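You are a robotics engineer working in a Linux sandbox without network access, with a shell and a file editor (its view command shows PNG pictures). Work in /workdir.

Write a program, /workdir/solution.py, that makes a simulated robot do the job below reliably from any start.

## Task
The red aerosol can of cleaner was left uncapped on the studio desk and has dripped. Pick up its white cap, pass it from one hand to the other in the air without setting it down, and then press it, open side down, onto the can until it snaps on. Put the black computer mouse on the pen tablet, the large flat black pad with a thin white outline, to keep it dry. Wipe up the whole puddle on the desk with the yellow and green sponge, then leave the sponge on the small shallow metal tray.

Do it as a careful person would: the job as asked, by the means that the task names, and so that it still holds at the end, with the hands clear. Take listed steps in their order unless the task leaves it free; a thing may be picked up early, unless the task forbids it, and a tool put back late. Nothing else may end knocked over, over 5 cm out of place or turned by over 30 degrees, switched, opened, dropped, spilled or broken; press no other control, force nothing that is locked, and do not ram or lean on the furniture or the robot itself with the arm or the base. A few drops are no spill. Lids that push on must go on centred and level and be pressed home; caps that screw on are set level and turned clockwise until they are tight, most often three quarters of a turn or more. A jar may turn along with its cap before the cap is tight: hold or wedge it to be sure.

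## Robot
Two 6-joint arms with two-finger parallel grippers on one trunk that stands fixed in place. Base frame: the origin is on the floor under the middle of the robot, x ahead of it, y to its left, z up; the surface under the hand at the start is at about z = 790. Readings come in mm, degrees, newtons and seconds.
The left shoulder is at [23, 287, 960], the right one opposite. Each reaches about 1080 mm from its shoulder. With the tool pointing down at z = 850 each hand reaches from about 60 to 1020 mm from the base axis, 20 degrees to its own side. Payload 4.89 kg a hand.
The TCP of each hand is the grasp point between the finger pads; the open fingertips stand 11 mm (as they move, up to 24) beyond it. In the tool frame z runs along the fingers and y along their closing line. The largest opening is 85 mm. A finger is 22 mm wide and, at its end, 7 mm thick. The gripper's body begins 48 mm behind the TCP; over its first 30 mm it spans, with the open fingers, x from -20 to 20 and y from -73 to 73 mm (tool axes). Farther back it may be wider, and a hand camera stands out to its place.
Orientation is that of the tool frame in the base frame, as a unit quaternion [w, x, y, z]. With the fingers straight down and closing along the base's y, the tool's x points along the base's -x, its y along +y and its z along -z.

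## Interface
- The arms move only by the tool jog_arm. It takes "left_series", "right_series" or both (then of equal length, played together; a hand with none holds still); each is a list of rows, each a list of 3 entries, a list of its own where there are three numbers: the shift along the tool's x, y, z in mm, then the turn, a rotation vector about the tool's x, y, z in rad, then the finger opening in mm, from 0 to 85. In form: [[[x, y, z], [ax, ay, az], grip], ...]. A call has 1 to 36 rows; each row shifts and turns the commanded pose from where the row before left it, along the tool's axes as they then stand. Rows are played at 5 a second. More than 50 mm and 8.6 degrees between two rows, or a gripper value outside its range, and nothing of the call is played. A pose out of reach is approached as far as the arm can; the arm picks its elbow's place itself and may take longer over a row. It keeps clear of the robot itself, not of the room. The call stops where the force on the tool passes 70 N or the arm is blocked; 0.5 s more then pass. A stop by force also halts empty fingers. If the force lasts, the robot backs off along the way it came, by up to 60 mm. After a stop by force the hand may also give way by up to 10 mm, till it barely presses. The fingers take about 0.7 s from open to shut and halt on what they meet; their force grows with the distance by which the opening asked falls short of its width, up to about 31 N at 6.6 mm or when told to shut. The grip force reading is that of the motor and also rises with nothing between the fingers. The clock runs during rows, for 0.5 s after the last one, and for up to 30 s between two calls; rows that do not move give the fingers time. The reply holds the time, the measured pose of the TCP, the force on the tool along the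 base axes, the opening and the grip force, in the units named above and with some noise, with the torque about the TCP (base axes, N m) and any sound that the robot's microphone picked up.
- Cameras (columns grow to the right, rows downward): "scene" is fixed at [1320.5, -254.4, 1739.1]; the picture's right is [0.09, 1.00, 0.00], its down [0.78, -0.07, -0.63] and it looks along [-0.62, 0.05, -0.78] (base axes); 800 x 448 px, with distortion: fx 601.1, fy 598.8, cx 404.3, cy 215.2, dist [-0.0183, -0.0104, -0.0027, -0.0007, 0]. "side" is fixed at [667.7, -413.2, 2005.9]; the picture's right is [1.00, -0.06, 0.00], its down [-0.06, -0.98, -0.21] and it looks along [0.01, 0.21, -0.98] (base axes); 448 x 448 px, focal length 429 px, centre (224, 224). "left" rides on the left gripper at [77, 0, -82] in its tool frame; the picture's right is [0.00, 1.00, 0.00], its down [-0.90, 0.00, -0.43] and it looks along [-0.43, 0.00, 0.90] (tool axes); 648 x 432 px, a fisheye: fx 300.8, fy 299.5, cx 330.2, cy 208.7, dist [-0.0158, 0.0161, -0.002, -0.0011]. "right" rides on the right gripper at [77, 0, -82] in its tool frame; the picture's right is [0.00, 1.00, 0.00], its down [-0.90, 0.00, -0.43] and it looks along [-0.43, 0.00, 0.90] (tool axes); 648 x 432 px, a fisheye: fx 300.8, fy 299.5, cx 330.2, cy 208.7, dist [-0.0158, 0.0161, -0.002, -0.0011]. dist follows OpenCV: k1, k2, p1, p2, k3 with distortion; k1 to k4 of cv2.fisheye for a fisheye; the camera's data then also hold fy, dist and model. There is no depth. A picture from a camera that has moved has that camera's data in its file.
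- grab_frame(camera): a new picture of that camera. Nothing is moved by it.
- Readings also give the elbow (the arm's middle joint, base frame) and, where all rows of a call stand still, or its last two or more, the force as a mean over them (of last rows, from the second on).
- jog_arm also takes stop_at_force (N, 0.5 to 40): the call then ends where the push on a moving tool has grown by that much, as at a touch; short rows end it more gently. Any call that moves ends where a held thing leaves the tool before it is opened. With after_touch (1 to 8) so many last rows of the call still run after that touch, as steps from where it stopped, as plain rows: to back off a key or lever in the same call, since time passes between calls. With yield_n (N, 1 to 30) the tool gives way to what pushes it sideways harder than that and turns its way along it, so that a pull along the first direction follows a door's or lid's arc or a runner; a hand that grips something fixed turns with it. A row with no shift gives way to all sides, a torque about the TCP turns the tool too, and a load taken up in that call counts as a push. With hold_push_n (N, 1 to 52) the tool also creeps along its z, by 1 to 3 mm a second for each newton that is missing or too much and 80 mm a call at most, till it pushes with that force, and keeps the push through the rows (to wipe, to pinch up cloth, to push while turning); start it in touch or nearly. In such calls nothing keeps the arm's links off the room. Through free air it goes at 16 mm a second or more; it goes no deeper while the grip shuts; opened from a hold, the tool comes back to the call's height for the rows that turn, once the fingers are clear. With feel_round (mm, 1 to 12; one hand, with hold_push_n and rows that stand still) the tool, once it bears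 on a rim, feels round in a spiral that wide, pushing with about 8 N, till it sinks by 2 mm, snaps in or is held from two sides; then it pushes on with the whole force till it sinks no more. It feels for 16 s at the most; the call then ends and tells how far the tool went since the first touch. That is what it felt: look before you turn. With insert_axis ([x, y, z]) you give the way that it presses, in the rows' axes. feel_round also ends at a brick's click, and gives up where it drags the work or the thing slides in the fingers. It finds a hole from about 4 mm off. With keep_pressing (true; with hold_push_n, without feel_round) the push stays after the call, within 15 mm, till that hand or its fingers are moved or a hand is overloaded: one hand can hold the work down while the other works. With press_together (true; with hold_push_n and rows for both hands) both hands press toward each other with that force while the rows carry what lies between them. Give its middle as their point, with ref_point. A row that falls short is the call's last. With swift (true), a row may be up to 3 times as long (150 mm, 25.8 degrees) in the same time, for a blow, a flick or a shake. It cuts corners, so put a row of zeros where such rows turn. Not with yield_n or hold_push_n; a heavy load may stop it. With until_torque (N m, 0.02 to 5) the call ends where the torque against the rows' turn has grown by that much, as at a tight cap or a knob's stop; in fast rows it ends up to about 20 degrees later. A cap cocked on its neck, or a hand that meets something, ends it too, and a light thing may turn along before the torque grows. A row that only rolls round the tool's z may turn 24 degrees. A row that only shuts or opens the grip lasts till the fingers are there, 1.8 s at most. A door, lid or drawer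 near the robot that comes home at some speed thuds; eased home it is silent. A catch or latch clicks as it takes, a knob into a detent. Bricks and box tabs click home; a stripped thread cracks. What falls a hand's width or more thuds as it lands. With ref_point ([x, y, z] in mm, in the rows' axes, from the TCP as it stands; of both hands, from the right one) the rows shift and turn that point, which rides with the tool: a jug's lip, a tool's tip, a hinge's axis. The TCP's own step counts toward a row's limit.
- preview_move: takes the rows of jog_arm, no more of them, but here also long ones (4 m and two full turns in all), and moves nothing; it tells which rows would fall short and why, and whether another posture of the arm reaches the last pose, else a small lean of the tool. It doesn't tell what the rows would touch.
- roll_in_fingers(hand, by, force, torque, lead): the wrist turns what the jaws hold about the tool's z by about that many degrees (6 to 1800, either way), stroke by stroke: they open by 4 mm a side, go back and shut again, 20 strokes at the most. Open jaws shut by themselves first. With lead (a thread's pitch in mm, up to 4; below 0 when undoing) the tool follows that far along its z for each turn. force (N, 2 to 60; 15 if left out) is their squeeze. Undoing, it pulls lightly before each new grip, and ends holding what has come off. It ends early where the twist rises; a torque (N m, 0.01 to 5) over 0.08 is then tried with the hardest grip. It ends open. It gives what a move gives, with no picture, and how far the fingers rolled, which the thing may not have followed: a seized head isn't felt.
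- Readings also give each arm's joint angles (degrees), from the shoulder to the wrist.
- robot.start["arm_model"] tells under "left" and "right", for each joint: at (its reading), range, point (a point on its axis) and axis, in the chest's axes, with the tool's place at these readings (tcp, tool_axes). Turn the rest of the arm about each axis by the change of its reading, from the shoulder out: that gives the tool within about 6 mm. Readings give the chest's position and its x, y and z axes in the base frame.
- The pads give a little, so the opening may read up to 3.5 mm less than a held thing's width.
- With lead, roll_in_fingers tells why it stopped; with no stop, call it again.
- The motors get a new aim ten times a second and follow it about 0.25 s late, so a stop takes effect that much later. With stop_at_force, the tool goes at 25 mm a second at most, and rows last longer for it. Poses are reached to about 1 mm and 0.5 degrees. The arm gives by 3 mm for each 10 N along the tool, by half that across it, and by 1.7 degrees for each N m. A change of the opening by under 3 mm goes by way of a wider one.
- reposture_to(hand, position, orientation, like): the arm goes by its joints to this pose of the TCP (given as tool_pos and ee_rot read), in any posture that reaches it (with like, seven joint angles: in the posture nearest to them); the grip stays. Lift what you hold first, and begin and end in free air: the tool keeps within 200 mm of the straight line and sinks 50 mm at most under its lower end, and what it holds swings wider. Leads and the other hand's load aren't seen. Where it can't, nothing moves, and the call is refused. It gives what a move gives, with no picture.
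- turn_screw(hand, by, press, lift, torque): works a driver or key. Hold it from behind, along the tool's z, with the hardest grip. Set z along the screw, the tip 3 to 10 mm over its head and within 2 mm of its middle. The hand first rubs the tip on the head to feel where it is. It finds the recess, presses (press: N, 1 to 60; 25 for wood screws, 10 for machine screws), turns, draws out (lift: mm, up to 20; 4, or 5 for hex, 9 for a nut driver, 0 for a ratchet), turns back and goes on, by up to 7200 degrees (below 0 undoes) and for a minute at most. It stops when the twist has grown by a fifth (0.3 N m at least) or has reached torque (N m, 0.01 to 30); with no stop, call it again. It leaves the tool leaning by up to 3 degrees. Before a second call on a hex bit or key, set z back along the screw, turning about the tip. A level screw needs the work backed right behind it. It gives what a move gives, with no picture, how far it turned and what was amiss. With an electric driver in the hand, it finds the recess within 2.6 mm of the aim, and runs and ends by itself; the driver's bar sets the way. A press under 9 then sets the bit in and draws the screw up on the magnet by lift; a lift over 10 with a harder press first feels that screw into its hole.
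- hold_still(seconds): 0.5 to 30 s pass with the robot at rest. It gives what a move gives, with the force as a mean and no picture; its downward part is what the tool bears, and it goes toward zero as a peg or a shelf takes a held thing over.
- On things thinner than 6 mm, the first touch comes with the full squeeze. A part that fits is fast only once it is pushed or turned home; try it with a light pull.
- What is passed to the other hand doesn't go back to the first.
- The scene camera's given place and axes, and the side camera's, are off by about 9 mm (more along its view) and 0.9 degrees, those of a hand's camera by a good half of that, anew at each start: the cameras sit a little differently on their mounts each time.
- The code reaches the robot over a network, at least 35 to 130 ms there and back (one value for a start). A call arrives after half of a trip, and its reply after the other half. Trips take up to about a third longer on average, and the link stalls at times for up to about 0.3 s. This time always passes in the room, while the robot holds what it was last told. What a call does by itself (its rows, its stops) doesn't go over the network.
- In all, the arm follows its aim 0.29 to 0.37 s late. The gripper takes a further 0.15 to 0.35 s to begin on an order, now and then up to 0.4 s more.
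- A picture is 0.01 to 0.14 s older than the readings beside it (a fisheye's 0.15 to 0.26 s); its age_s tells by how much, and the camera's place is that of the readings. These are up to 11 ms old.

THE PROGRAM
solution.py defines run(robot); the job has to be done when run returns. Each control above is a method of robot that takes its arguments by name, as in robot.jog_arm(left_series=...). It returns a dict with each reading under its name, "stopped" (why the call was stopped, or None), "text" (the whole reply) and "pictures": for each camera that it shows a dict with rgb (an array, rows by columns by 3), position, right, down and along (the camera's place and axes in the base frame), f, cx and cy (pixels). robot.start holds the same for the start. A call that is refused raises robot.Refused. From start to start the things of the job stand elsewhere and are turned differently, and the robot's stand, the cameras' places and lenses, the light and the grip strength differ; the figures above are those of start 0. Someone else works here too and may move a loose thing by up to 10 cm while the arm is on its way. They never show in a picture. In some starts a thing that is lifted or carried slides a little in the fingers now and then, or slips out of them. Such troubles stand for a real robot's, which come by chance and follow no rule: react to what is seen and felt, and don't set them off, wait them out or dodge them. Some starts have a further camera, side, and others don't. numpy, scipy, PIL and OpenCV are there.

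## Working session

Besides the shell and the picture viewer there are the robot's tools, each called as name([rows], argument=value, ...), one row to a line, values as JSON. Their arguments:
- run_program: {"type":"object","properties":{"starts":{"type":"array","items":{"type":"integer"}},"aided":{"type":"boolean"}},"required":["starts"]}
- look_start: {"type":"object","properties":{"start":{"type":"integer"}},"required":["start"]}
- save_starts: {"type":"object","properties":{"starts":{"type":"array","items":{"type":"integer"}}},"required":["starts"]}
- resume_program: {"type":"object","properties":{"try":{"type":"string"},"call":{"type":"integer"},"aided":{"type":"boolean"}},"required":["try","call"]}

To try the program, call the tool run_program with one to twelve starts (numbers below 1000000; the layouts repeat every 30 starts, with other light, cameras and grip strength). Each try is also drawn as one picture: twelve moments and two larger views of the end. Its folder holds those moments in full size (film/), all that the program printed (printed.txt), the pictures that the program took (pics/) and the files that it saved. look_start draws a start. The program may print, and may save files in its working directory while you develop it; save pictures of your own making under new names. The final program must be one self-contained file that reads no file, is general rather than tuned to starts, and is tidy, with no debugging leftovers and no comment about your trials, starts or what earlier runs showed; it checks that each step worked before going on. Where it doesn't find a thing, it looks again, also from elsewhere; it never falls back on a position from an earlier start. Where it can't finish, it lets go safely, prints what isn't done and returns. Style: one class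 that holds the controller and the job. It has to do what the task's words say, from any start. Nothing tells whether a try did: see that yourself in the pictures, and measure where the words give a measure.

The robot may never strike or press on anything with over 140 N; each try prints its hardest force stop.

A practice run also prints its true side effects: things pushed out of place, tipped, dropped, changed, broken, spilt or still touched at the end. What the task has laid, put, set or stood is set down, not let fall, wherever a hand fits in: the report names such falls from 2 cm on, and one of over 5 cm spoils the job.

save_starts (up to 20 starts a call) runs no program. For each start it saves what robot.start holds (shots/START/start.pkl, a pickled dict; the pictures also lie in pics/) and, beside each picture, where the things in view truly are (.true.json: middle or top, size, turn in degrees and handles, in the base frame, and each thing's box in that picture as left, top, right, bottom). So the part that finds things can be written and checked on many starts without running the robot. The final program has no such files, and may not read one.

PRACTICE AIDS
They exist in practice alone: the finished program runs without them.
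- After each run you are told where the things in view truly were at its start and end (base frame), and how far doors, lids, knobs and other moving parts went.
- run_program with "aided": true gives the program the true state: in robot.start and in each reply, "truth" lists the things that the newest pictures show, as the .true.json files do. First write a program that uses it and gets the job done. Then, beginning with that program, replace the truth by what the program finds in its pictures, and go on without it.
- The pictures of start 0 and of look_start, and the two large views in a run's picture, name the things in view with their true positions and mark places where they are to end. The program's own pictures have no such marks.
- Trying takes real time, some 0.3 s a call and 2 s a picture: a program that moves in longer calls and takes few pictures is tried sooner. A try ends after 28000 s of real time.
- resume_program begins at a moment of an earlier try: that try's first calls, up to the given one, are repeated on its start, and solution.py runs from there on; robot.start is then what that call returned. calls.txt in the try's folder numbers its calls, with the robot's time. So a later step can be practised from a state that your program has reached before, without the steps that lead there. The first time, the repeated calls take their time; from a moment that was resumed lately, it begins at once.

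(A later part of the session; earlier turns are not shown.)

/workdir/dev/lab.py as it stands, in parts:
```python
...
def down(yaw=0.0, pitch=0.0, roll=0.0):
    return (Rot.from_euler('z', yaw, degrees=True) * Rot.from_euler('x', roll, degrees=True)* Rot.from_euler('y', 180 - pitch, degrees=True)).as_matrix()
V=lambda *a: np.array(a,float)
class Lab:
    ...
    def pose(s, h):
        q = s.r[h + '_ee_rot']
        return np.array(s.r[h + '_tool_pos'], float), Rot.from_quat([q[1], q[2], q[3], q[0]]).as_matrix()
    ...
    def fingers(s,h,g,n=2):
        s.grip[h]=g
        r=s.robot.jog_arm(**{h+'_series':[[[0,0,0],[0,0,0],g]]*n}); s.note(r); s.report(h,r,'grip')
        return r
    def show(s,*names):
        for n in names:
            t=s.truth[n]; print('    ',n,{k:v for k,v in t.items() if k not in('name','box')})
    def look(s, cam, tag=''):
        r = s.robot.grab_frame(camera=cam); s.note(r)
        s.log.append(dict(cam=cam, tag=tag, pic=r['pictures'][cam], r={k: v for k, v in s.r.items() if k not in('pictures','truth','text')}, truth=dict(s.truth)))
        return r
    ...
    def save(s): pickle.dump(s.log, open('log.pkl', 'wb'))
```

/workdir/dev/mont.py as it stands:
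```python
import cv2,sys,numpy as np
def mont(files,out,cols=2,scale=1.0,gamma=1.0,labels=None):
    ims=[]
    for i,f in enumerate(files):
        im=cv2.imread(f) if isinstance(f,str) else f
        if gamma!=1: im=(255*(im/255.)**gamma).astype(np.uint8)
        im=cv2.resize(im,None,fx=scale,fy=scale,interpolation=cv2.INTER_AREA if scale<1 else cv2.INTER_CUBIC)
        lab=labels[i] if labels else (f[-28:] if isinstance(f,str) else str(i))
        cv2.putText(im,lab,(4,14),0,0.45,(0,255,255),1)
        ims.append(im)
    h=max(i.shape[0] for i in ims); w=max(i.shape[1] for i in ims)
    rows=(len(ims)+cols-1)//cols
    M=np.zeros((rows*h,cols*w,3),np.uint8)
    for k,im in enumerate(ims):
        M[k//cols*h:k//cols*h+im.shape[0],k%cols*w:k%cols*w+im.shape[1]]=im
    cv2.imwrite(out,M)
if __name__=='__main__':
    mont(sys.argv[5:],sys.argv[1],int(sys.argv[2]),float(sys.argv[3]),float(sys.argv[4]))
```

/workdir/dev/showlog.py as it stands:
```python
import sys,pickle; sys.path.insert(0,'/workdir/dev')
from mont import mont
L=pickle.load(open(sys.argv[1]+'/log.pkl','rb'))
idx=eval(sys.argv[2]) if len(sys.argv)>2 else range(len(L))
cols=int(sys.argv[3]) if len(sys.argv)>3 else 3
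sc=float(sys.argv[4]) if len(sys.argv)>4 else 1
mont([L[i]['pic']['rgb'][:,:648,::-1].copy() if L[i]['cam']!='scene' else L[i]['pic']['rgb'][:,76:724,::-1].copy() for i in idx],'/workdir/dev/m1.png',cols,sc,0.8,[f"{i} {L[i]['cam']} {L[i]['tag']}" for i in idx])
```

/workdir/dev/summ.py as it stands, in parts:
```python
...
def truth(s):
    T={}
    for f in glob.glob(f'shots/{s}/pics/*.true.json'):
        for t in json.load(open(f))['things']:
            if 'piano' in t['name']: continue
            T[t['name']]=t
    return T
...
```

run_program(starts=[0], aided=true)

```text
start 0: the program ran to its end; ended at 63 s after 54 calls; force stops 0; side effects: bench sponge was laid on the spill, not wiped over it; picture: runs/004_start0/film.png
truly, at the start (base frame, mm): lid middle [630.0, -130.0, 816.0], turned -90.0 degrees; oven cleaner can middle [773.0, -84.0, 887.0], turned -177.0 degrees; computer mouse middle [572.0, 170.0, 811.0], turned 3.0 degrees; pen tablet middle [790.0, -440.0, 794.0], turned -87.0 degrees; bench sponge middle [771.0, 183.0, 806.0]; parts tray middle [590.0, -433.0, 797.0], turned -71.0 degrees; stage piano g sharp seven key middle [527.0, -303.0, 736.0], turned to -0.0 degrees (shut 0.0, open 3.0); stage piano a sharp seven key middle [527.0, -329.0, 736.0], turned to -0.0 degrees (shut 0.0, open 3.0); stage piano f sharp seven key middle [527.0, -277.0, 736.0], turned to -0.0 degrees (shut 0.0, open 3.0); stage piano d sharp seven key middle [527.0, -234.0, 736.0], turned to -0.0 degrees (shut 0.0, open 3.0); stage piano c sharp seven key middle [527.0, -206.0, 736.0], turned to -0.0 degrees (shut 0.0, open 3.0); stage piano c eight key middle [500.0, -362.0, 728.0], turned to -0.0 degrees (shut 0.0, open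 3.0); stage piano a seven key middle [489.0, -316.0, 728.0], turned to -0.0 degrees (shut 0.0, open 3.0); stage piano g seven key middle [489.0, -290.0, 728.0], turned to -0.0 degrees (shut 0.0, open 3.0); stage piano b seven key middle [490.0, -341.0, 728.0], turned to -0.0 degrees (shut 0.0, open 3.0); stage piano f seven key middle [490.0, -265.0, 728.0], turned to -0.0 degrees (shut 0.0, open 3.0)
truly, at the end (base frame, mm): lid middle [774.0, -84.0, 980.0], turned -172.0 degrees; oven cleaner can middle [774.0, -84.0, 887.0], turned -175.0 degrees; computer mouse middle [572.0, 170.0, 811.0], turned 3.0 degrees; pen tablet middle [790.0, -440.0, 794.0], turned -87.0 degrees; bench sponge middle [771.0, 183.0, 806.0]; parts tray middle [590.0, -433.0, 797.0], turned -71.0 degrees; workstation a six key middle [927.0, -109.0, 854.0], turned to -0.0 degrees (shut 0.0, open 3.0); workstation b six key middle [928.0, -134.0, 854.0], turned to -0.0 degrees (shut 0.0, open 3.0); workstation g six key middle [927.0, -84.0, 854.0], turned to -0.0 degrees (shut 0.0, open 3.0); workstation f six key middle [928.0, -59.0, 854.0], turned to -0.0 degrees (shut 0.0, open 3.0); stage piano f sharp six key middle [527.0, -111.0, 736.0], turned to -0.0 degrees (shut 0.0, open 3.0); stage piano g sharp six key middle [527.0, -138.0, 736.0], turned to -0.0 degrees (shut 0.0, open 3.0); workstation c seven key middle [937.0, -155.0, 854.0], turned to -0.0 degrees (shut 0.0, open 3.0); workstation e six key middle [929.0, -40.0, 854.0], turned to -0.0 degrees (shut 0.0, open 3.0); stage piano a sharp six key middle [527.0, -164.0, 736.0], turned to -0.0 degrees (shut 0.0, open 3.0); stage piano d sharp six key middle [527.0, -69.0, 736.0], turned to -0.0 degrees (shut 0.0, open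 3.0)
truly, parts that move: stage piano g sharp seven key turns from 0 (shut) to 3 (open) degrees: -0 at the start, -0 to -0 on the way, -0 at the end; stage piano a sharp seven key turns from 0 (shut) to 3 (open) degrees: -0 at the start, -0 to -0 on the way, -0 at the end; stage piano f sharp seven key turns from 0 (shut) to 3 (open) degrees: -0 at the start, -0 to -0 on the way, -0 at the end; stage piano d sharp seven key turns from 0 (shut) to 3 (open) degrees: -0 at the start, -0 to -0 on the way, -0 at the end; stage piano c sharp seven key turns from 0 (shut) to 3 (open) degrees: -0 at the start, -0 to -0 on the way, -0 at the end; stage piano c eight key turns from 0 (shut) to 3 (open) degrees: -0 at the start, -0 to -0 on the way, -0 at the end; stage piano a seven key turns from 0 (shut) to 3 (open) degrees: -0 at the start, -0 to -0 on the way, -0 at the end; stage piano g seven key turns from 0 (shut) to 3 (open) degrees: -0 at the start, -0 to -0 on the way, -0 at the end
 -173.0, 'tilt': 0, 'foot_top_z': [953.0, 1006.0]}
     oven cleaner can {'centre': [774.0, -84.0, 888.0], 'size': [57.0, 57.0, 195.0], 'yaw': -175.0, 'tilt': 0, 'foot_top_z': [790.0, 985.0]}
 right p [760.4 -88.9 964.9] err [-2.02 -8.51  1.9 ] [-0.64  1.78  0.03] F [2.2, 2.6, 31.1] T [0.2, -0.31, -0.01] open 56.1 29.1 J [13.1, 52.1, 0.0, 100.7, 240.9, 83.1, -0.2] None t 56.4 {}
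     lid {'centre': [774.0, -84.0, 980.0], 'size': [57.0, 57.0, 52.0], 'yaw': -173.0, 'tilt': 0, 'foot_top_z': [953.0, 1006.0]}
     oven cleaner can {'centre': [774.0, -84.0, 887.0], 'size': [57.0, 57.0, 195.0], 'yaw': -175.0, 'tilt': 0, 'foot_top_z': [790.0, 985.0]}
 right p [760.3 -89.  964.6] err [-2.12 -8.61  3.6 ] [-0.61  1.62  0.03] F [3.1, 3.2, 32.1] T [0.31, -0.37, -0.01] open 56.1 29.2 J [13.1, 52.3, 0.0, 100.6, 241.2, 83.1, -0.2] None t 57.6 {}
     lid {'centre': [774.0, -84.0, 980.0], 'size': [57.0, 57.0, 52.0], 'yaw': -172.0, 'tilt': 0, 'foot_top_z': [953.0, 1006.0]}
     oven cleaner can {'centre': [774.0, -84.0, 887.0], 'size': [57.0, 57.0, 195.0], 'yaw': -175.0, 'tilt': 0, 'foot_top_z': [790.0, 985.0]}
 right p [760.3 -89.  964.5] err [-2.12 -8.61  5.5 ] [-0.49  1.39  0.12] F [3.5, 4.3, 37.2] T [0.22, -0.4, -0.04] open 56.1 29.4 J [13.1, 52.4, 0.0, 100.6, 241.3, 83.1, -0.2] None t 58.9 {}
     lid {'centre': [774.0, -84.0, 980.0], 'size': [57.0, 57.0, 52.0], 'yaw': -172.0, 'tilt': 0, 'foot_top_z': [953.0, 1006.0]}
     oven cleaner can {'centre': [774.0, -84.0, 888.0], 'size': [57.0, 57.0, 195.0], 'yaw': -175.0, 'tilt': 0, 'foot_top_z': [790.0, 985.0]}
grip right p [760.5 -88.9 964.5] err [-1.92 -8.51  5.5 ] [-0.52  1.55  0.12] F [0.8, 0.3, -1.1] T [0.03, -0.01, -0.02] open 84.5 0.1 J [13.1, 52.2, 0.0, 100.7, 241.3, 83.1, -0.2] None t 61.3 {}
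     lid {'centre': [774.0, -84.0, 980.0], 'size': [57.0, 57.0, 52.0], 'yaw': -172.0, 'tilt': 0, 'foot_top_z': [954.0, 1006.0]}
     oven cleaner can {'centre': [774.0, -84.0, 887.0], 'size': [57.0, 57.0, 195.0], 'yaw': -175.0, 'tilt': 0, 'foot_top_z': [790.0, 985.0]}
 right p [ 687.  -117.9  952.7] err [ -0.25 -10.14  -6.3 ] [-1.37  3.54 -0.04] F [-0.6, -0.3, 0.1] T [-0.01, -0.01, -0.01] open 84.5 0.0 J [11.7, 48.0, 0.0, 115.1, 249.3, 81.7, -0.6] None t 62.8 {}
     lid {'centre': [774.0, -84.0, 980.0], 'size': [57.0, 57.0, 52.0], 'yaw': -172.0, 'tilt': 0, 'foot_top_z': [954.0, 1006.0]}
     oven cleaner can {'centre': [774.0, -84.0, 887.0], 'size': [57.0, 57.0, 195.0], 'yaw': -175.0, 'tilt': 0, 'foot_top_z': [790.0, 985.0]}
```

```bash
cd /workdir; grep -v "oven clea" runs/004_start0/printed.txt | sed -e "s/'size': [^]]*], //" | cut -c1-260; python3 dev/showlog.py runs/004_start0 "range(15)" 4 0.8
```

```text
 left p [ 628.7 -128.1 1049.6] err [-1.3  1.9 -0.4] [ 0.11  0.02 -0.23] F [0.6, -0.1, -0.1] T [0.03, 0.04, 0.03] open 84.8 0.0 J [34.2, 42.5, 0.0, 44.7, 87.1, 90.1, 51.8] None t 3.1 {}
 right p [ 500.4 -299.1 1049.2] err [ 0.4  0.9 -0.8] [ 0.02 -0.26 -0.07] F [-0.6, 0.8, 0.2] T [0.01, -0.01, 0.0] open 85.2 0.1 J [-15.3, -22.8, 0.0, 142.8, 159.5, 65.9, -26.5] None t 3.1 {}
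 left p [ 630.2 -131.2  900. ] err [ 0.2 -1.2  0. ] [ 0.11  0.02 -0.34] F [0.9, 0.5, -0.3] T [0.0, 0.0, -0.02] open 84.8 0.1 J [34.3, 46.1, 0.0, 60.5, 106.5, 90.1, 51.9] None t 5.0 {}
 left p [ 630.  -130.   837.8] err [0.  0.  1.8] [ 0.1   0.13 -0.23] F [-0.7, -0.9, 0.1] T [0.0, 0.02, -0.01] open 84.8 0.0 J [34.2, 49.3, 0.0, 64.3, 113.5, 90.0, 51.8] None t 6.5 {}
grip left p [ 630.  -130.   837.9] err [0.  0.  1.9] [ 0.1   0.13 -0.11] F [0.6, 0.0, 0.1] T [0.0, -0.01, 0.03] open 56.7 30.4 J [34.2, 49.3, 0.0, 64.3, 113.5, 90.0, 52.0] None t 8.8 {}
     lid {'centre': [630.0, -130.0, 816.0], 'yaw': -90.0, 'tilt': 0, 'foot_top_z': [790.0, 842.0]}
 left p [ 629.6 -130.9  898.3] err [-0.4 -0.9  2.3] [ 0.21  0.15 -0.11] F [-0.3, 0.1, -0.5] T [-0.01, -0.03, 0.02] open 56.7 30.6 J [34.3, 46.2, 0.0, 60.6, 106.6, 90.0, 52.0] None t 10.1 {}
     lid {'centre': [630.0, -131.0, 876.0], 'yaw': -90.0, 'tilt': 0, 'foot_top_z': [850.0, 902.0]}
 left p [ 608.  -149.5 1002. ] err [-2.   0.5  2. ] [ 0.21  0.15 -0.11] F [0.0, -0.4, -0.5] T [0.01, -0.04, -0.01] open 56.7 30.7 J [36.4, 42.8, 0.0, 51.3, 93.9, 90.0, 54.1] None t 11.7 {}
 left p [ 609.2 -150.3 1000.1] err [-0.8 -0.3  0.1] [-0.07 -0.09  3.41] F [0.0, 0.3, -0.6] T [0.02, 0.01, -0.03] open 56.7 30.7 J [36.4, 42.8, 0.0, 51.5, 94.4, 90.0, -30.2] None t 15.5 {}
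 right p [ 514.5 -194.   981.5] err [-1.53 -9.8   5.5 ] [-1.37  3.55 -0.2 ] F [0.2, -0.5, -0.7] T [0.02, -0.02, -0.03] open 85.2 0.1 J [2.5, 39.7, 0.0, 146.9, 272.6, 72.8, -1.3] None t 15.5 {}
     lid {'centre': [609.0, -150.0, 978.0], 'yaw': -174.0, 'tilt': 0, 'foot_top_z': [952.0, 1004.0]}
 right p [ 601.5 -160.3  976.2] err [-1.92 -7.91  0.2 ] [-1.37  3.55 -0.2 ] F [-0.5, -0.1, -0.1] T [-0.02, 0.01, -0.01] open 85.2 0.1 J [7.7, 40.9, 0.0, 131.7, 258.8, 78.0, -0.9] None t 17.9 {}
     lid {'centre': [609.0, -150.0, 978.0], 'yaw': -174.0, 'tilt': 0, 'foot_top_z': [952.0, 1004.0]}
grip right p [ 598.5 -157.6  976.5] err [-4.92 -5.21  0.5 ] [-1.5   3.36  0.79] F [-8.1, 8.1, 0.8] T [-0.06, -0.14, 0.24] open 56.2 30.4 J [7.6, 40.9, 0.0, 132.0, 259.1, 76.9, -1.1] None t 20.3 {}
     lid {'centre': [611.0, -153.0, 979.0], 'yaw': -174.0, 'tilt': 1, 'foot_top_z': [952.0, 1005.0]}
grip left p [ 612.7 -154.2 1000.7] err [ 2.7 -4.2  0.7] [-0.49 -0.5   3.1 ] F [-0.3, 0.0, 0.9] T [0.0, 0.0, -0.01] open 70.9 0.1 J [36.4, 43.3, 0.0, 50.8, 94.9, 89.9, -30.5] None t 23.3 {}
     lid {'centre': [614.0, -156.0, 979.0], 'yaw': -175.0, 'tilt': 1, 'foot_top_z': [952.0, 1005.0]}
 left p [ 609.7 -149.7 1080. ] err [-0.3  0.3  0. ] [ 0.09 -0.07  3.1 ] F [0.0, 0.0, -0.4] T [0.02, 0.02, -0.01] open 70.9 0.1 J [36.3, 43.3, 0.0, 39.0, 82.4, 90.1, -30.6] None t 24.7 {}
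     lid {'centre': [614.0, -156.0, 979.0], 'yaw': -175.0, 'tilt': 1, 'foot_top_z': [952.0, 1005.0]}
off [10.58 -3.61  3.  ]
 left p [ 582.5  148.5 1100.2] err [-17.5  -1.5   0.2] [ 0.06 -0.14  3.47] F [0.0, -0.3, -0.3] T [-0.02, -0.01, 0.01] open 70.9 0.0 J [12.3, 1.6, 0.0, 101.8, 123.0, 85.3, -13.5] None t 27.9 {}
 right p [ 604.3 -160.  1035.6] err [ 0.88 -7.61 -0.4 ] [-1.42  3.37  0.2 ] F [0.3, -0.4, 0.0] T [0.01, 0.0, -0.01] open 56.2 30.4 J [7.5, 30.6, 0.0, 132.3, 249.1, 77.4, -1.0] None t 29.1 {}
 right p [ 763.3  -88.6 1010.6] err [  0.88  -8.21 -12.4 ] [-1.42  3.37  0.04] F [-0.4, 0.8, 0.3] T [-0.01, 0.01, -0.03] open 56.2 31.2 J [13.1, 45.6, 0.0, 102.0, 233.9, 82.9, -0.6] None t 31.1 {}
     lid {'centre': [776.0, -84.0, 1012.0], 'yaw': -175.0, 'tilt': 1, 'foot_top_z': [986.0, 1039.0]}
 right p [ 763.2  -88.9 1006.2] err [  0.78  -8.51 -12.8 ] [-1.42  3.37  0.04] F [0.1, 0.3, -0.6] T [0.0, 0.0, 0.01] open 56.2 30.3 J [13.1, 46.1, 0.0, 102.0, 234.4, 82.9, -0.6] None t 32.6 {}
     lid {'centre': [776.0, -84.0, 1008.0], 'yaw': -175.0, 'tilt': 1, 'foot_top_z': [982.0, 1035.0]}
 right p [ 763.1  -88.5 1002.9] err [  0.68  -8.11 -12.1 ] [-1.42  3.37  0.04] F [0.7, -0.1, 0.5] T [0.02, -0.02, 0.0] open 56.2 30.8 J [13.1, 46.5, 0.0, 101.9, 234.7, 82.9, -0.6] None t 33.8 {}
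     lid {'centre': [776.0, -84.0, 1005.0], 'yaw': -175.0, 'tilt': 1, 'foot_top_z': [978.0, 1031.0]}
 right p [764.  -88.  998.4] err [  1.58  -7.61 -12.6 ] [-1.42  3.37  0.04] F [0.4, 0.4, 0.4] T [-0.01, 0.01, -0.01] open 56.2 30.4 J [13.1, 47.1, 0.0, 101.6, 235.0, 83.0, -0.6] None t 35.1 {}
     lid {'centre': [777.0, -83.0, 1000.0], 'yaw': -175.0, 'tilt': 1, 'foot_top_z': [974.0, 1027.0]}
 right p [762.6 -89.  994.2] err [  0.18  -8.61 -12.8 ] [-1.42  3.37  0.2 ] F [0.0, 0.2, 0.4] T [-0.01, -0.01, 0.0] open 56.2 30.5 J [13.0, 47.5, 0.0, 101.8, 235.6, 82.9, -0.6] None t 36.3 {}
     lid {'centre': [776.0, -84.0, 996.0], 'yaw': -175.0, 'tilt': 1, 'foot_top_z': [970.0, 1023.0]}
 right p [762.7 -89.  990.7] err [  0.28  -8.61 -12.3 ] [-1.42  3.37  0.04] F [0.0, -0.2, 0.6] T [0.01, -0.03, 0.04] open 56.2 30.2 J [13.1, 47.9, 0.0, 101.8, 236.0, 82.9, -0.6] None t 37.6 {}
     lid {'centre': [775.0, -84.0, 993.0], 'yaw': -175.0, 'tilt': 1, 'foot_top_z': [966.0, 1019.0]}
 right p [761.2 -88.7 986.3] err [ -1.22  -8.31 -12.7 ] [-1.42  3.37  0.04] F [0.8, -0.3, -0.5] T [0.03, 0.03, 0.03] open 56.2 30.6 J [13.1, 48.4, 0.0, 101.9, 236.6, 83.0, -0.6] None t 38.8 {}
     lid {'centre': [774.0, -84.0, 988.0], 'yaw': -175.0, 'tilt': 1, 'foot_top_z': [962.0, 1015.0]}
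 right p [762.5 -88.8 983.1] err [  0.08  -8.41 -11.9 ] [-1.42  3.37  0.2 ] F [0.7, -0.7, -0.9] T [-0.01, 0.0, -0.02] open 56.2 30.7 J [13.1, 48.8, 0.0, 101.7, 236.8, 82.9, -0.6] None t 40.0 {}
     lid {'centre': [775.0, -84.0, 985.0], 'yaw': -175.0, 'tilt': 1, 'foot_top_z': [959.0, 1012.0]}
 right p [762.4 -89.  980.1] err [ -0.02  -8.61 -10.9 ] [-1.43  3.45  0.22] F [-0.2, -1.0, -0.2] T [-0.01, 0.02, 0.02] open 56.2 30.6 J [13.1, 49.1, 0.0, 101.7, 237.1, 82.9, -0.6] None t 41.4 {}
     lid {'centre': [775.0, -84.0, 982.0], 'yaw': -175.0, 'tilt': 1, 'foot_top_z': [956.0, 1009.0]}
 right p [762.1 -88.7 978.4] err [-0.32 -8.31 -8.6 ] [-1.23  3.24  0.04] F [1.5, -0.5, 6.7] T [0.05, 0.03, 0.02] open 56.2 29.8 J [13.1, 49.5, 0.0, 101.5, 237.6, 83.0, -0.5] None t 42.6 {}
     lid {'centre': [775.0, -84.0, 981.0], 'yaw': -175.0, 'tilt': 1, 'foot_top_z': [954.0, 1007.0]}
 right p [761.8 -89.3 977.1] err [-0.62 -8.91 -5.9 ] [-1.01  2.95  0.04] F [1.0, -0.6, 13.2] T [0.15, 0.0, -0.06] open 56.2 30.1 J [13.1, 49.9, 0.0, 101.4, 238.2, 83.1, -0.3] None t 43.9 {'heard': 'snap'}
     lid {'centre': [775.0, -84.0, 980.0], 'yaw': -174.0, 'tilt': 0, 'foot_top_z': [953.0, 1006.0]}
 right p [761.8 -89.3 976.9] err [-0.62 -8.91 -4.1 ] [-0.94  2.55  0.03] F [0.4, -0.3, 19.5] T [0.15, -0.05, -0.07] open 56.2 29.9 J [13.1, 50.1, 0.0, 101.2, 238.6, 83.1, -0.3] None t 45.1 {}
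     lid {'centre': [775.0, -84.0, 980.0], 'yaw': -174.0, 'tilt': 0, 'foot_top_z': [953.0, 1006.0]}
 right p [761.8 -89.3 976.7] err [-0.62 -8.91 -2.3 ] [-0.89  2.23 -0.13] F [2.0, 1.3, 22.7] T [0.14, -0.15, -0.03] open 56.2 30.1 J [13.1, 50.4, 0.0, 101.1, 239.1, 83.2, -0.3] None t 46.4 {}
     lid {'centre': [775.0, -84.0, 980.0], 'yaw': -174.0, 'tilt': 0, 'foot_top_z': [953.0, 1006.0]}
 right p [761.7 -89.5 976.7] err [-0.72 -9.11 -0.3 ] [-0.78  2.08 -0.05] F [2.3, 2.7, 26.1] T [0.18, -0.21, 0.01] open 56.2 30.2 J [13.1, 50.5, 0.0, 101.0, 239.2, 83.1, -0.3] None t 47.6 {}
     lid {'centre': [774.0, -84.0, 980.0], 'yaw': -174.0, 'tilt': 0, 'foot_top_z': [954.0, 1006.0]}
 right p [761.3 -89.  976.6] err [-1.12 -8.61  1.6 ] [-0.74  1.85 -0.04] F [4.2, 0.9, 27.9] T [0.18, -0.3, 0.01] open 56.2 30.0 J [13.1, 50.6, 0.0, 101.0, 239.5, 83.2, -0.3] None t 48.9 {}
     lid {'centre': [774.0, -84.0, 980.0], 'yaw': -174.0, 'tilt': 0, 'foot_top_z': [954.0, 1006.0]}
 right p [761.  -89.1 975.4] err [-1.42 -8.71  2.4 ] [-0.61  1.62 -0.13] F [3.9, 0.7, 28.6] T [0.21, -0.37, -0.1] open 56.2 29.8 J [13.2, 50.9, 0.0, 100.9, 239.9, 83.4, -0.2] None t 50.2 {}
     lid {'centre': [774.0, -84.0, 980.0], 'yaw': -174.0, 'tilt': 0, 'foot_top_z': [954.0, 1006.0]}
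 right p [760.8 -89.  972.1] err [-1.62 -8.61  1.1 ] [-0.56  1.79 -0.21] F [3.6, 1.1, 25.4] T [0.28, -0.34, -0.09] open 56.2 29.8 J [13.2, 51.2, 0.0, 100.9, 240.1, 83.4, -0.1] None t 51.4 {}
     lid {'centre': [774.0, -84.0, 980.0], 'yaw': -174.0, 'tilt': 0, 'foot_top_z': [954.0, 1006.0]}
 right p [760.3 -88.9 971.1] err [-2.12 -8.51  2.1 ] [-0.53  1.63 -0.21] F [5.3, 1.7, 28.8] T [0.24, -0.37, -0.08] open 56.1 28.8 J [13.3, 51.4, 0.0, 100.9, 240.4, 83.5, -0.2] None t 52.6 {}
     lid {'centre': [773.0, -84.0, 980.0], 'yaw': -174.0, 'tilt': 0, 'foot_top_z': [954.0, 1006.0]}
 right p [760.3 -88.9 968.3] err [-2.12 -8.51  1.3 ] [-0.63  1.7  -0.12] F [4.8, 0.4, 27.9] T [0.26, -0.34, -0.1] open 56.1 29.8 J [13.3, 51.7, 0.0, 100.8, 240.6, 83.4, -0.2] None t 53.9 {}
     lid {'centre': [773.0, -84.0, 980.0], 'yaw': -173.0, 'tilt': 0, 'foot_top_z': [954.0, 1006.0]}
 right p [760.7 -89.1 968. ] err [-1.72 -8.71  3.  ] [-0.61  1.62  0.03] F [3.5, 3.1, 31.7] T [0.25, -0.33, -0.05] open 56.1 28.9 J [13.2, 51.8, 0.0, 100.7, 240.7, 83.2, -0.2] None t 55.1 {}
     lid {'centre': [774.0, -84.0, 980.0], 'yaw': -173.0, 'tilt': 0, 'foot_top_z': [953.0, 1006.0]}
 right p [760.4 -88.9 964.9] err [-2.02 -8.51  1.9 ] [-0.64  1.78  0.03] F [2.2, 2.6, 31.1] T [0.2, -0.31, -0.01] open 56.1 29.1 J [13.1, 52.1, 0.0, 100.7, 240.9, 83.1, -0.2] None t 56.4 {}
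     lid {'centre': [774.0, -84.0, 980.0], 'yaw': -173.0, 'tilt': 0, 'foot_top_z': [953.0, 1006.0]}
 right p [760.3 -89.  964.6] err [-2.12 -8.61  3.6 ] [-0.61  1.62  0.03] F [3.1, 3.2, 32.1] T [0.31, -0.37, -0.01] open 56.1 29.2 J [13.1, 52.3, 0.0, 100.6, 241.2, 83.1, -0.2] None t 57.6 {}
     lid {'centre': [774.0, -84.0, 980.0], 'yaw': -172.0, 'tilt': 0, 'foot_top_z': [953.0, 1006.0]}
 right p [760.3 -89.  964.5] err [-2.12 -8.61  5.5 ] [-0.49  1.39  0.12] F [3.5, 4.3, 37.2] T [0.22, -0.4, -0.04] open 56.1 29.4 J [13.1, 52.4, 0.0, 100.6, 241.3, 83.1, -0.2] None t 58.9 {}
     lid {'centre': [774.0, -84.0, 980.0], 'yaw': -172.0, 'tilt': 0, 'foot_top_z': [953.0, 1006.0]}
grip right p [760.5 -88.9 964.5] err [-1.92 -8.51  5.5 ] [-0.52  1.55  0.12] F [0.8, 0.3, -1.1] T [0.03, -0.01, -0.02] open 84.5 0.1 J [13.1, 52.2, 0.0, 100.7, 241.3, 83.1, -0.2] None t 61.3 {}
     lid {'centre': [774.0, -84.0, 980.0], 'yaw': -172.0, 'tilt': 0, 'foot_top_z': [954.0, 1006.0]}
 right p [ 687.  -117.9  952.7] err [ -0.25 -10.14  -6.3 ] [-1.37  3.54 -0.04] F [-0.6, -0.3, 0.1] T [-0.01, -0.01, -0.01] open 84.5 0.0 J [11.7, 48.0, 0.0, 115.1, 249.3, 81.7, -0.6] None t 62.8 {}
     lid {'centre': [774.0, -84.0, 980.0], 'yaw': -172.0, 'tilt': 0, 'foot_top_z': [954.0, 1006.0]}
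```

View /workdir/dev/m1.png

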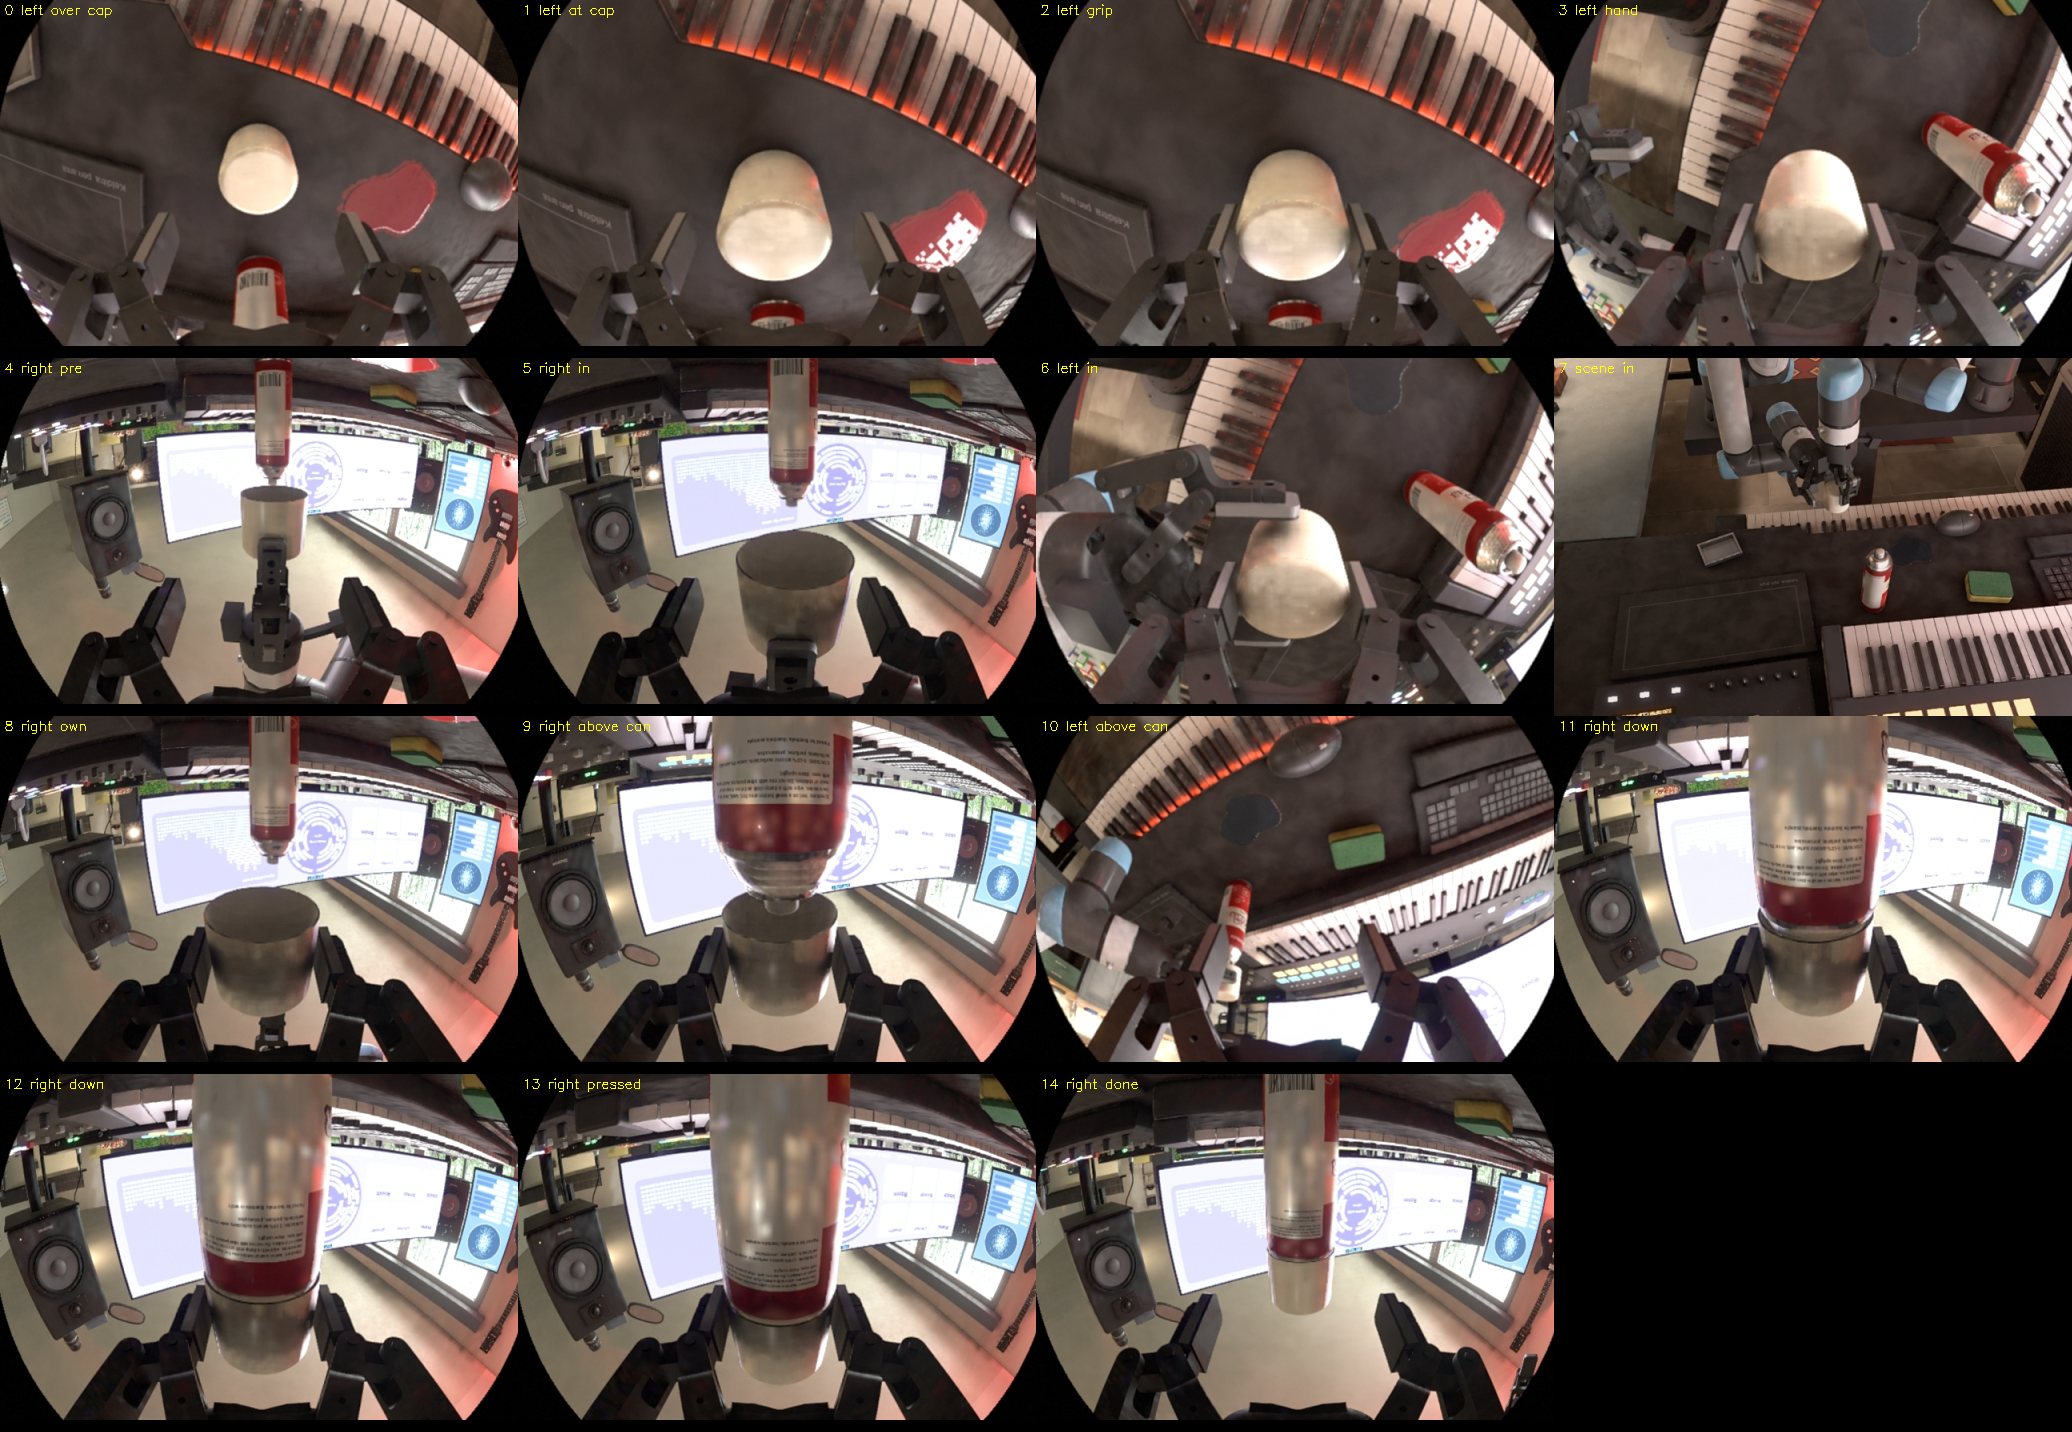

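```bash
cd /workdir; cat > dev/cam.py <<'E'
import numpy as np, cv2, pickle
def project(pic,P):
    A=np.array([pic['right'],pic['down'],pic['along']],float)
    c=(np.asarray(P,float)-pic['position'])@A.T
    r=np.hypot(c[...,0],c[...,1])+1e-9
    if pic.get('model')=='fisheye':
        t=np.arctan2(r,c[...,2]); k=pic['dist']; t2=t*t
        s=t*(1+t2*(k[0]+t2*(k[1]+t2*(k[2]+t2*k[3]))))/r
    else:
        s=1/c[...,2]
        if 'dist' in pic:
            k=pic['dist']; r2=(r*s)**2; s=s*(1+k[0]*r2+k[1]*r2*r2)
    return np.stack([pic['cx']+pic['f']*s*c[...,0],pic['cy']+pic.get('fy',pic['f'])*s*c[...,1]],-1)
def ortho(pic,x0,x1,y0,y1,z,res):
    X,Y=np.meshgrid(np.arange(x0,x1,res),np.arange(y0,y1,res),indexing='ij')
    uv=project(pic,np.stack([X,Y,np.full_like(X,z,dtype=float)],-1)).astype(np.float32)
    return cv2.remap(pic['rgb'],uv[...,0],uv[...,1],cv2.INTER_LINEAR)
def start(s): return pickle.load(open(f'/workdir/shots/{s}/start.pkl','rb'))
E
python3 - <<'E'
import sys; sys.path.insert(0,'dev')
from cam import *; from mont import mont; from summ import truth
ims=[]
for s in range(30):
    st=start(s); T=truth(s); x,y,_=T['lid']['centre']
    ims.append(ortho(st['pictures']['left'],x-130,x+270,y-100,y+480,790,1.5)[:,:,::-1].copy())
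mont(ims,'dev/m1.png',5,1,0.6)
E
```

```text
(no output)
```

View /workdir/dev/m1.png

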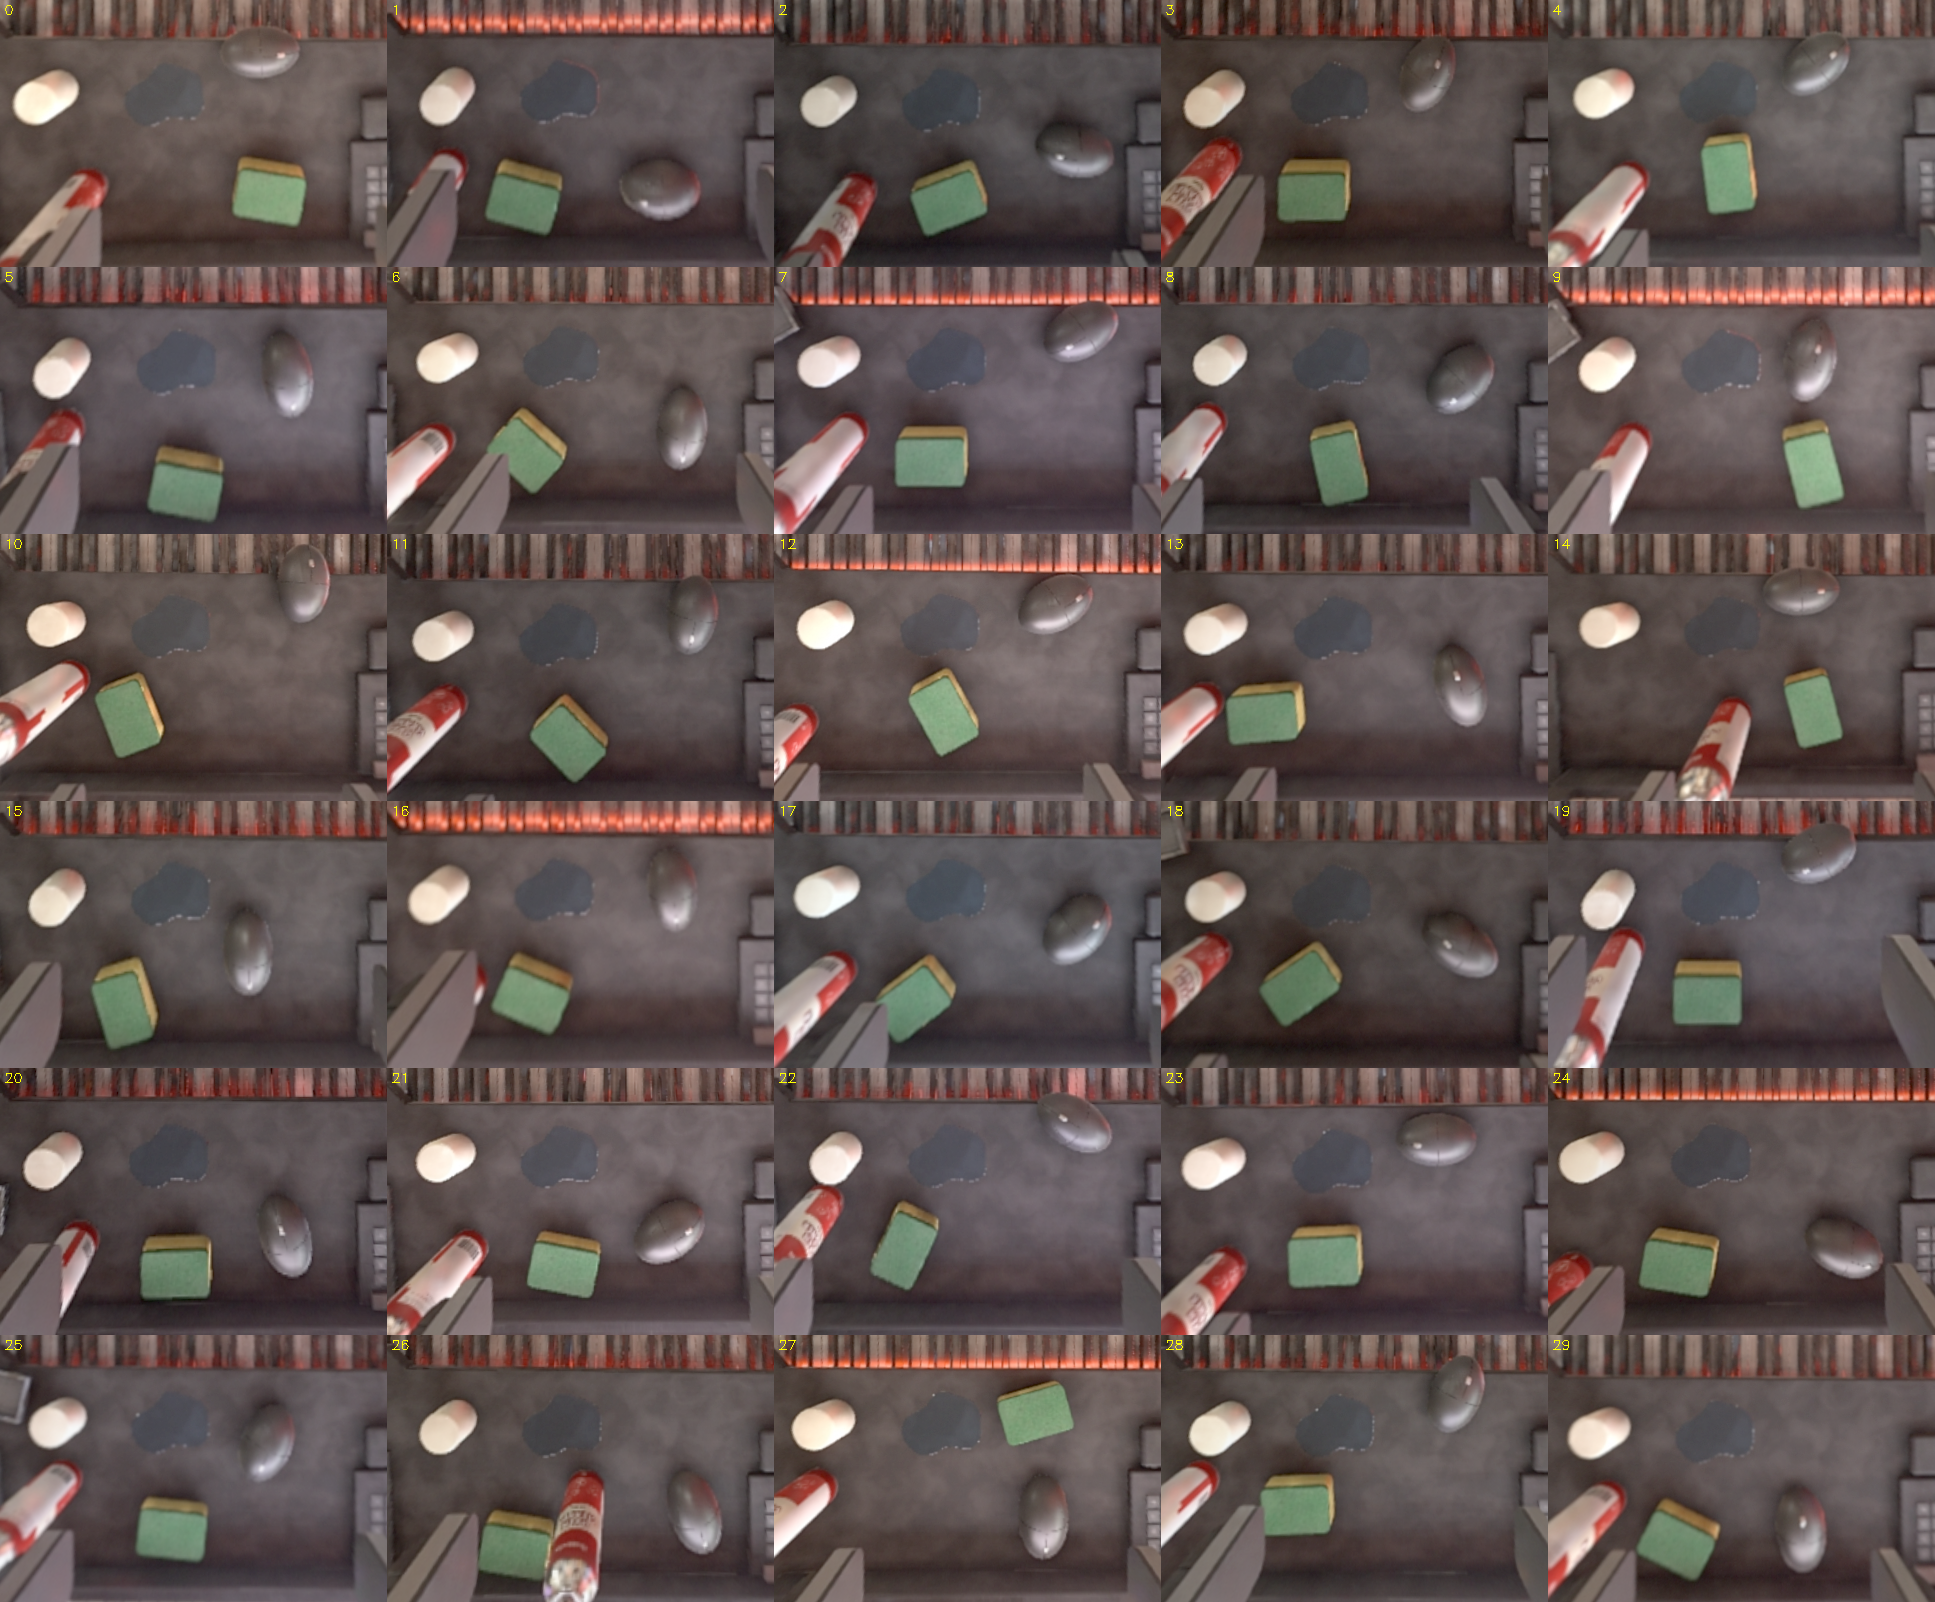

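```bash
cd /workdir; cat > solution.py <<'E'
import sys; sys.path.insert(0,'/workdir/dev')
from lab import *
CAN='oven cleaner can'; M='computer mouse'; S='bench sponge'
class L2(Lab):
    def move(s,t,rel=False,**kw):
        for h in t: 
            if not rel: s.cmd[h]=s.pose(h)
        return super().move(t,**kw)
    def shift(s,h,d,**kw):
        return s.move({h:(s.cmd[h][0]+V(*d),s.cmd[h][1])},rel=True,**kw)
def run(robot):
    j=L2(robot); h='right'
    cap=j.c('lid')
    j.move({'left':(V(450,480,1150),down(0))})
    yaw=-57
    j.move({h:(j.c(M,1050),down(yaw))})
    j.move({h:(j.c(M,890),down(yaw))}); j.look(h,'over mouse')
    j.move({h:(j.c(M,830),down(yaw))})
    j.move({h:(j.c(M,810),down(yaw))}); j.look(h,'at mouse')
    j.fingers(h,0); j.show(M)
    j.shift(h,(0,0,60)); j.look(h,'held');j.show(M)
    j.shift(h,(0,0,170)); j.show(M)
    j.move({h:(j.c('pen tablet',1040),down(0))}); j.look(h,'held');j.show(M)
    j.move({h:(j.c('pen tablet',830),down(0))}); j.show(M)
    j.shift(h,(0,0,-20),stop_at_force=4); j.show(M)
    j.fingers(h,85); j.show(M)
    j.shift(h,(0,0,230)); j.look(h,'put');j.show(M)
    yaw=90
    j.move({h:(j.c(S,1050),down(yaw))})
    j.move({h:(j.c(S,890),down(yaw))}); j.look(h,'over sponge')
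    j.move({h:(j.c(S,824),down(yaw))}); j.look(h,'at sponge')
    j.fingers(h,0); j.show(S)
    j.shift(h,(0,0,40)); j.show(S)
    P=V(cap[0]+9,cap[1]+150,0)
    j.move({h:(P+V(-25,-40,850),down(yaw))}); j.look('scene','before'); j.look(h,'before')
    j.shift(h,(0,0,-35),stop_at_force=4); j.show(S)
    j.shift(h,(0,90,0),step=20,hold_push_n=6); j.show(S)
    j.shift(h,(0,0,130)); j.look(h,'pass1'); j.look('scene','pass1')
    j.move({h:(P+V(25,-40,850),down(yaw))})
    j.shift(h,(0,0,-35),stop_at_force=4); j.show(S)
    j.shift(h,(0,90,0),step=20,hold_push_n=6); j.show(S)
    j.shift(h,(0,0,130)); j.look(h,'pass2'); j.look('scene','pass2')
    j.shift(h,(0,0,80))
    T='parts tray'; yaw=j.truth[T]['yaw']
    j.move({h:(j.c(T,1040),down(yaw))})
    j.move({h:(j.c(T,850),down(yaw))}); j.look(h,'tray'); j.show(S,T)
    j.shift(h,(0,0,-35),stop_at_force=4); j.show(S,T)
    j.fingers(h,85); j.show(S,T)
    j.shift(h,(0,0,100)); j.look(h,'tray'); j.show(S,T)
    j.move({h:(V(*P[:2],1050),down(0))}); j.look(h,'puddle'); j.look('scene','end')
    j.save()
E
```

```text
(no output)
```

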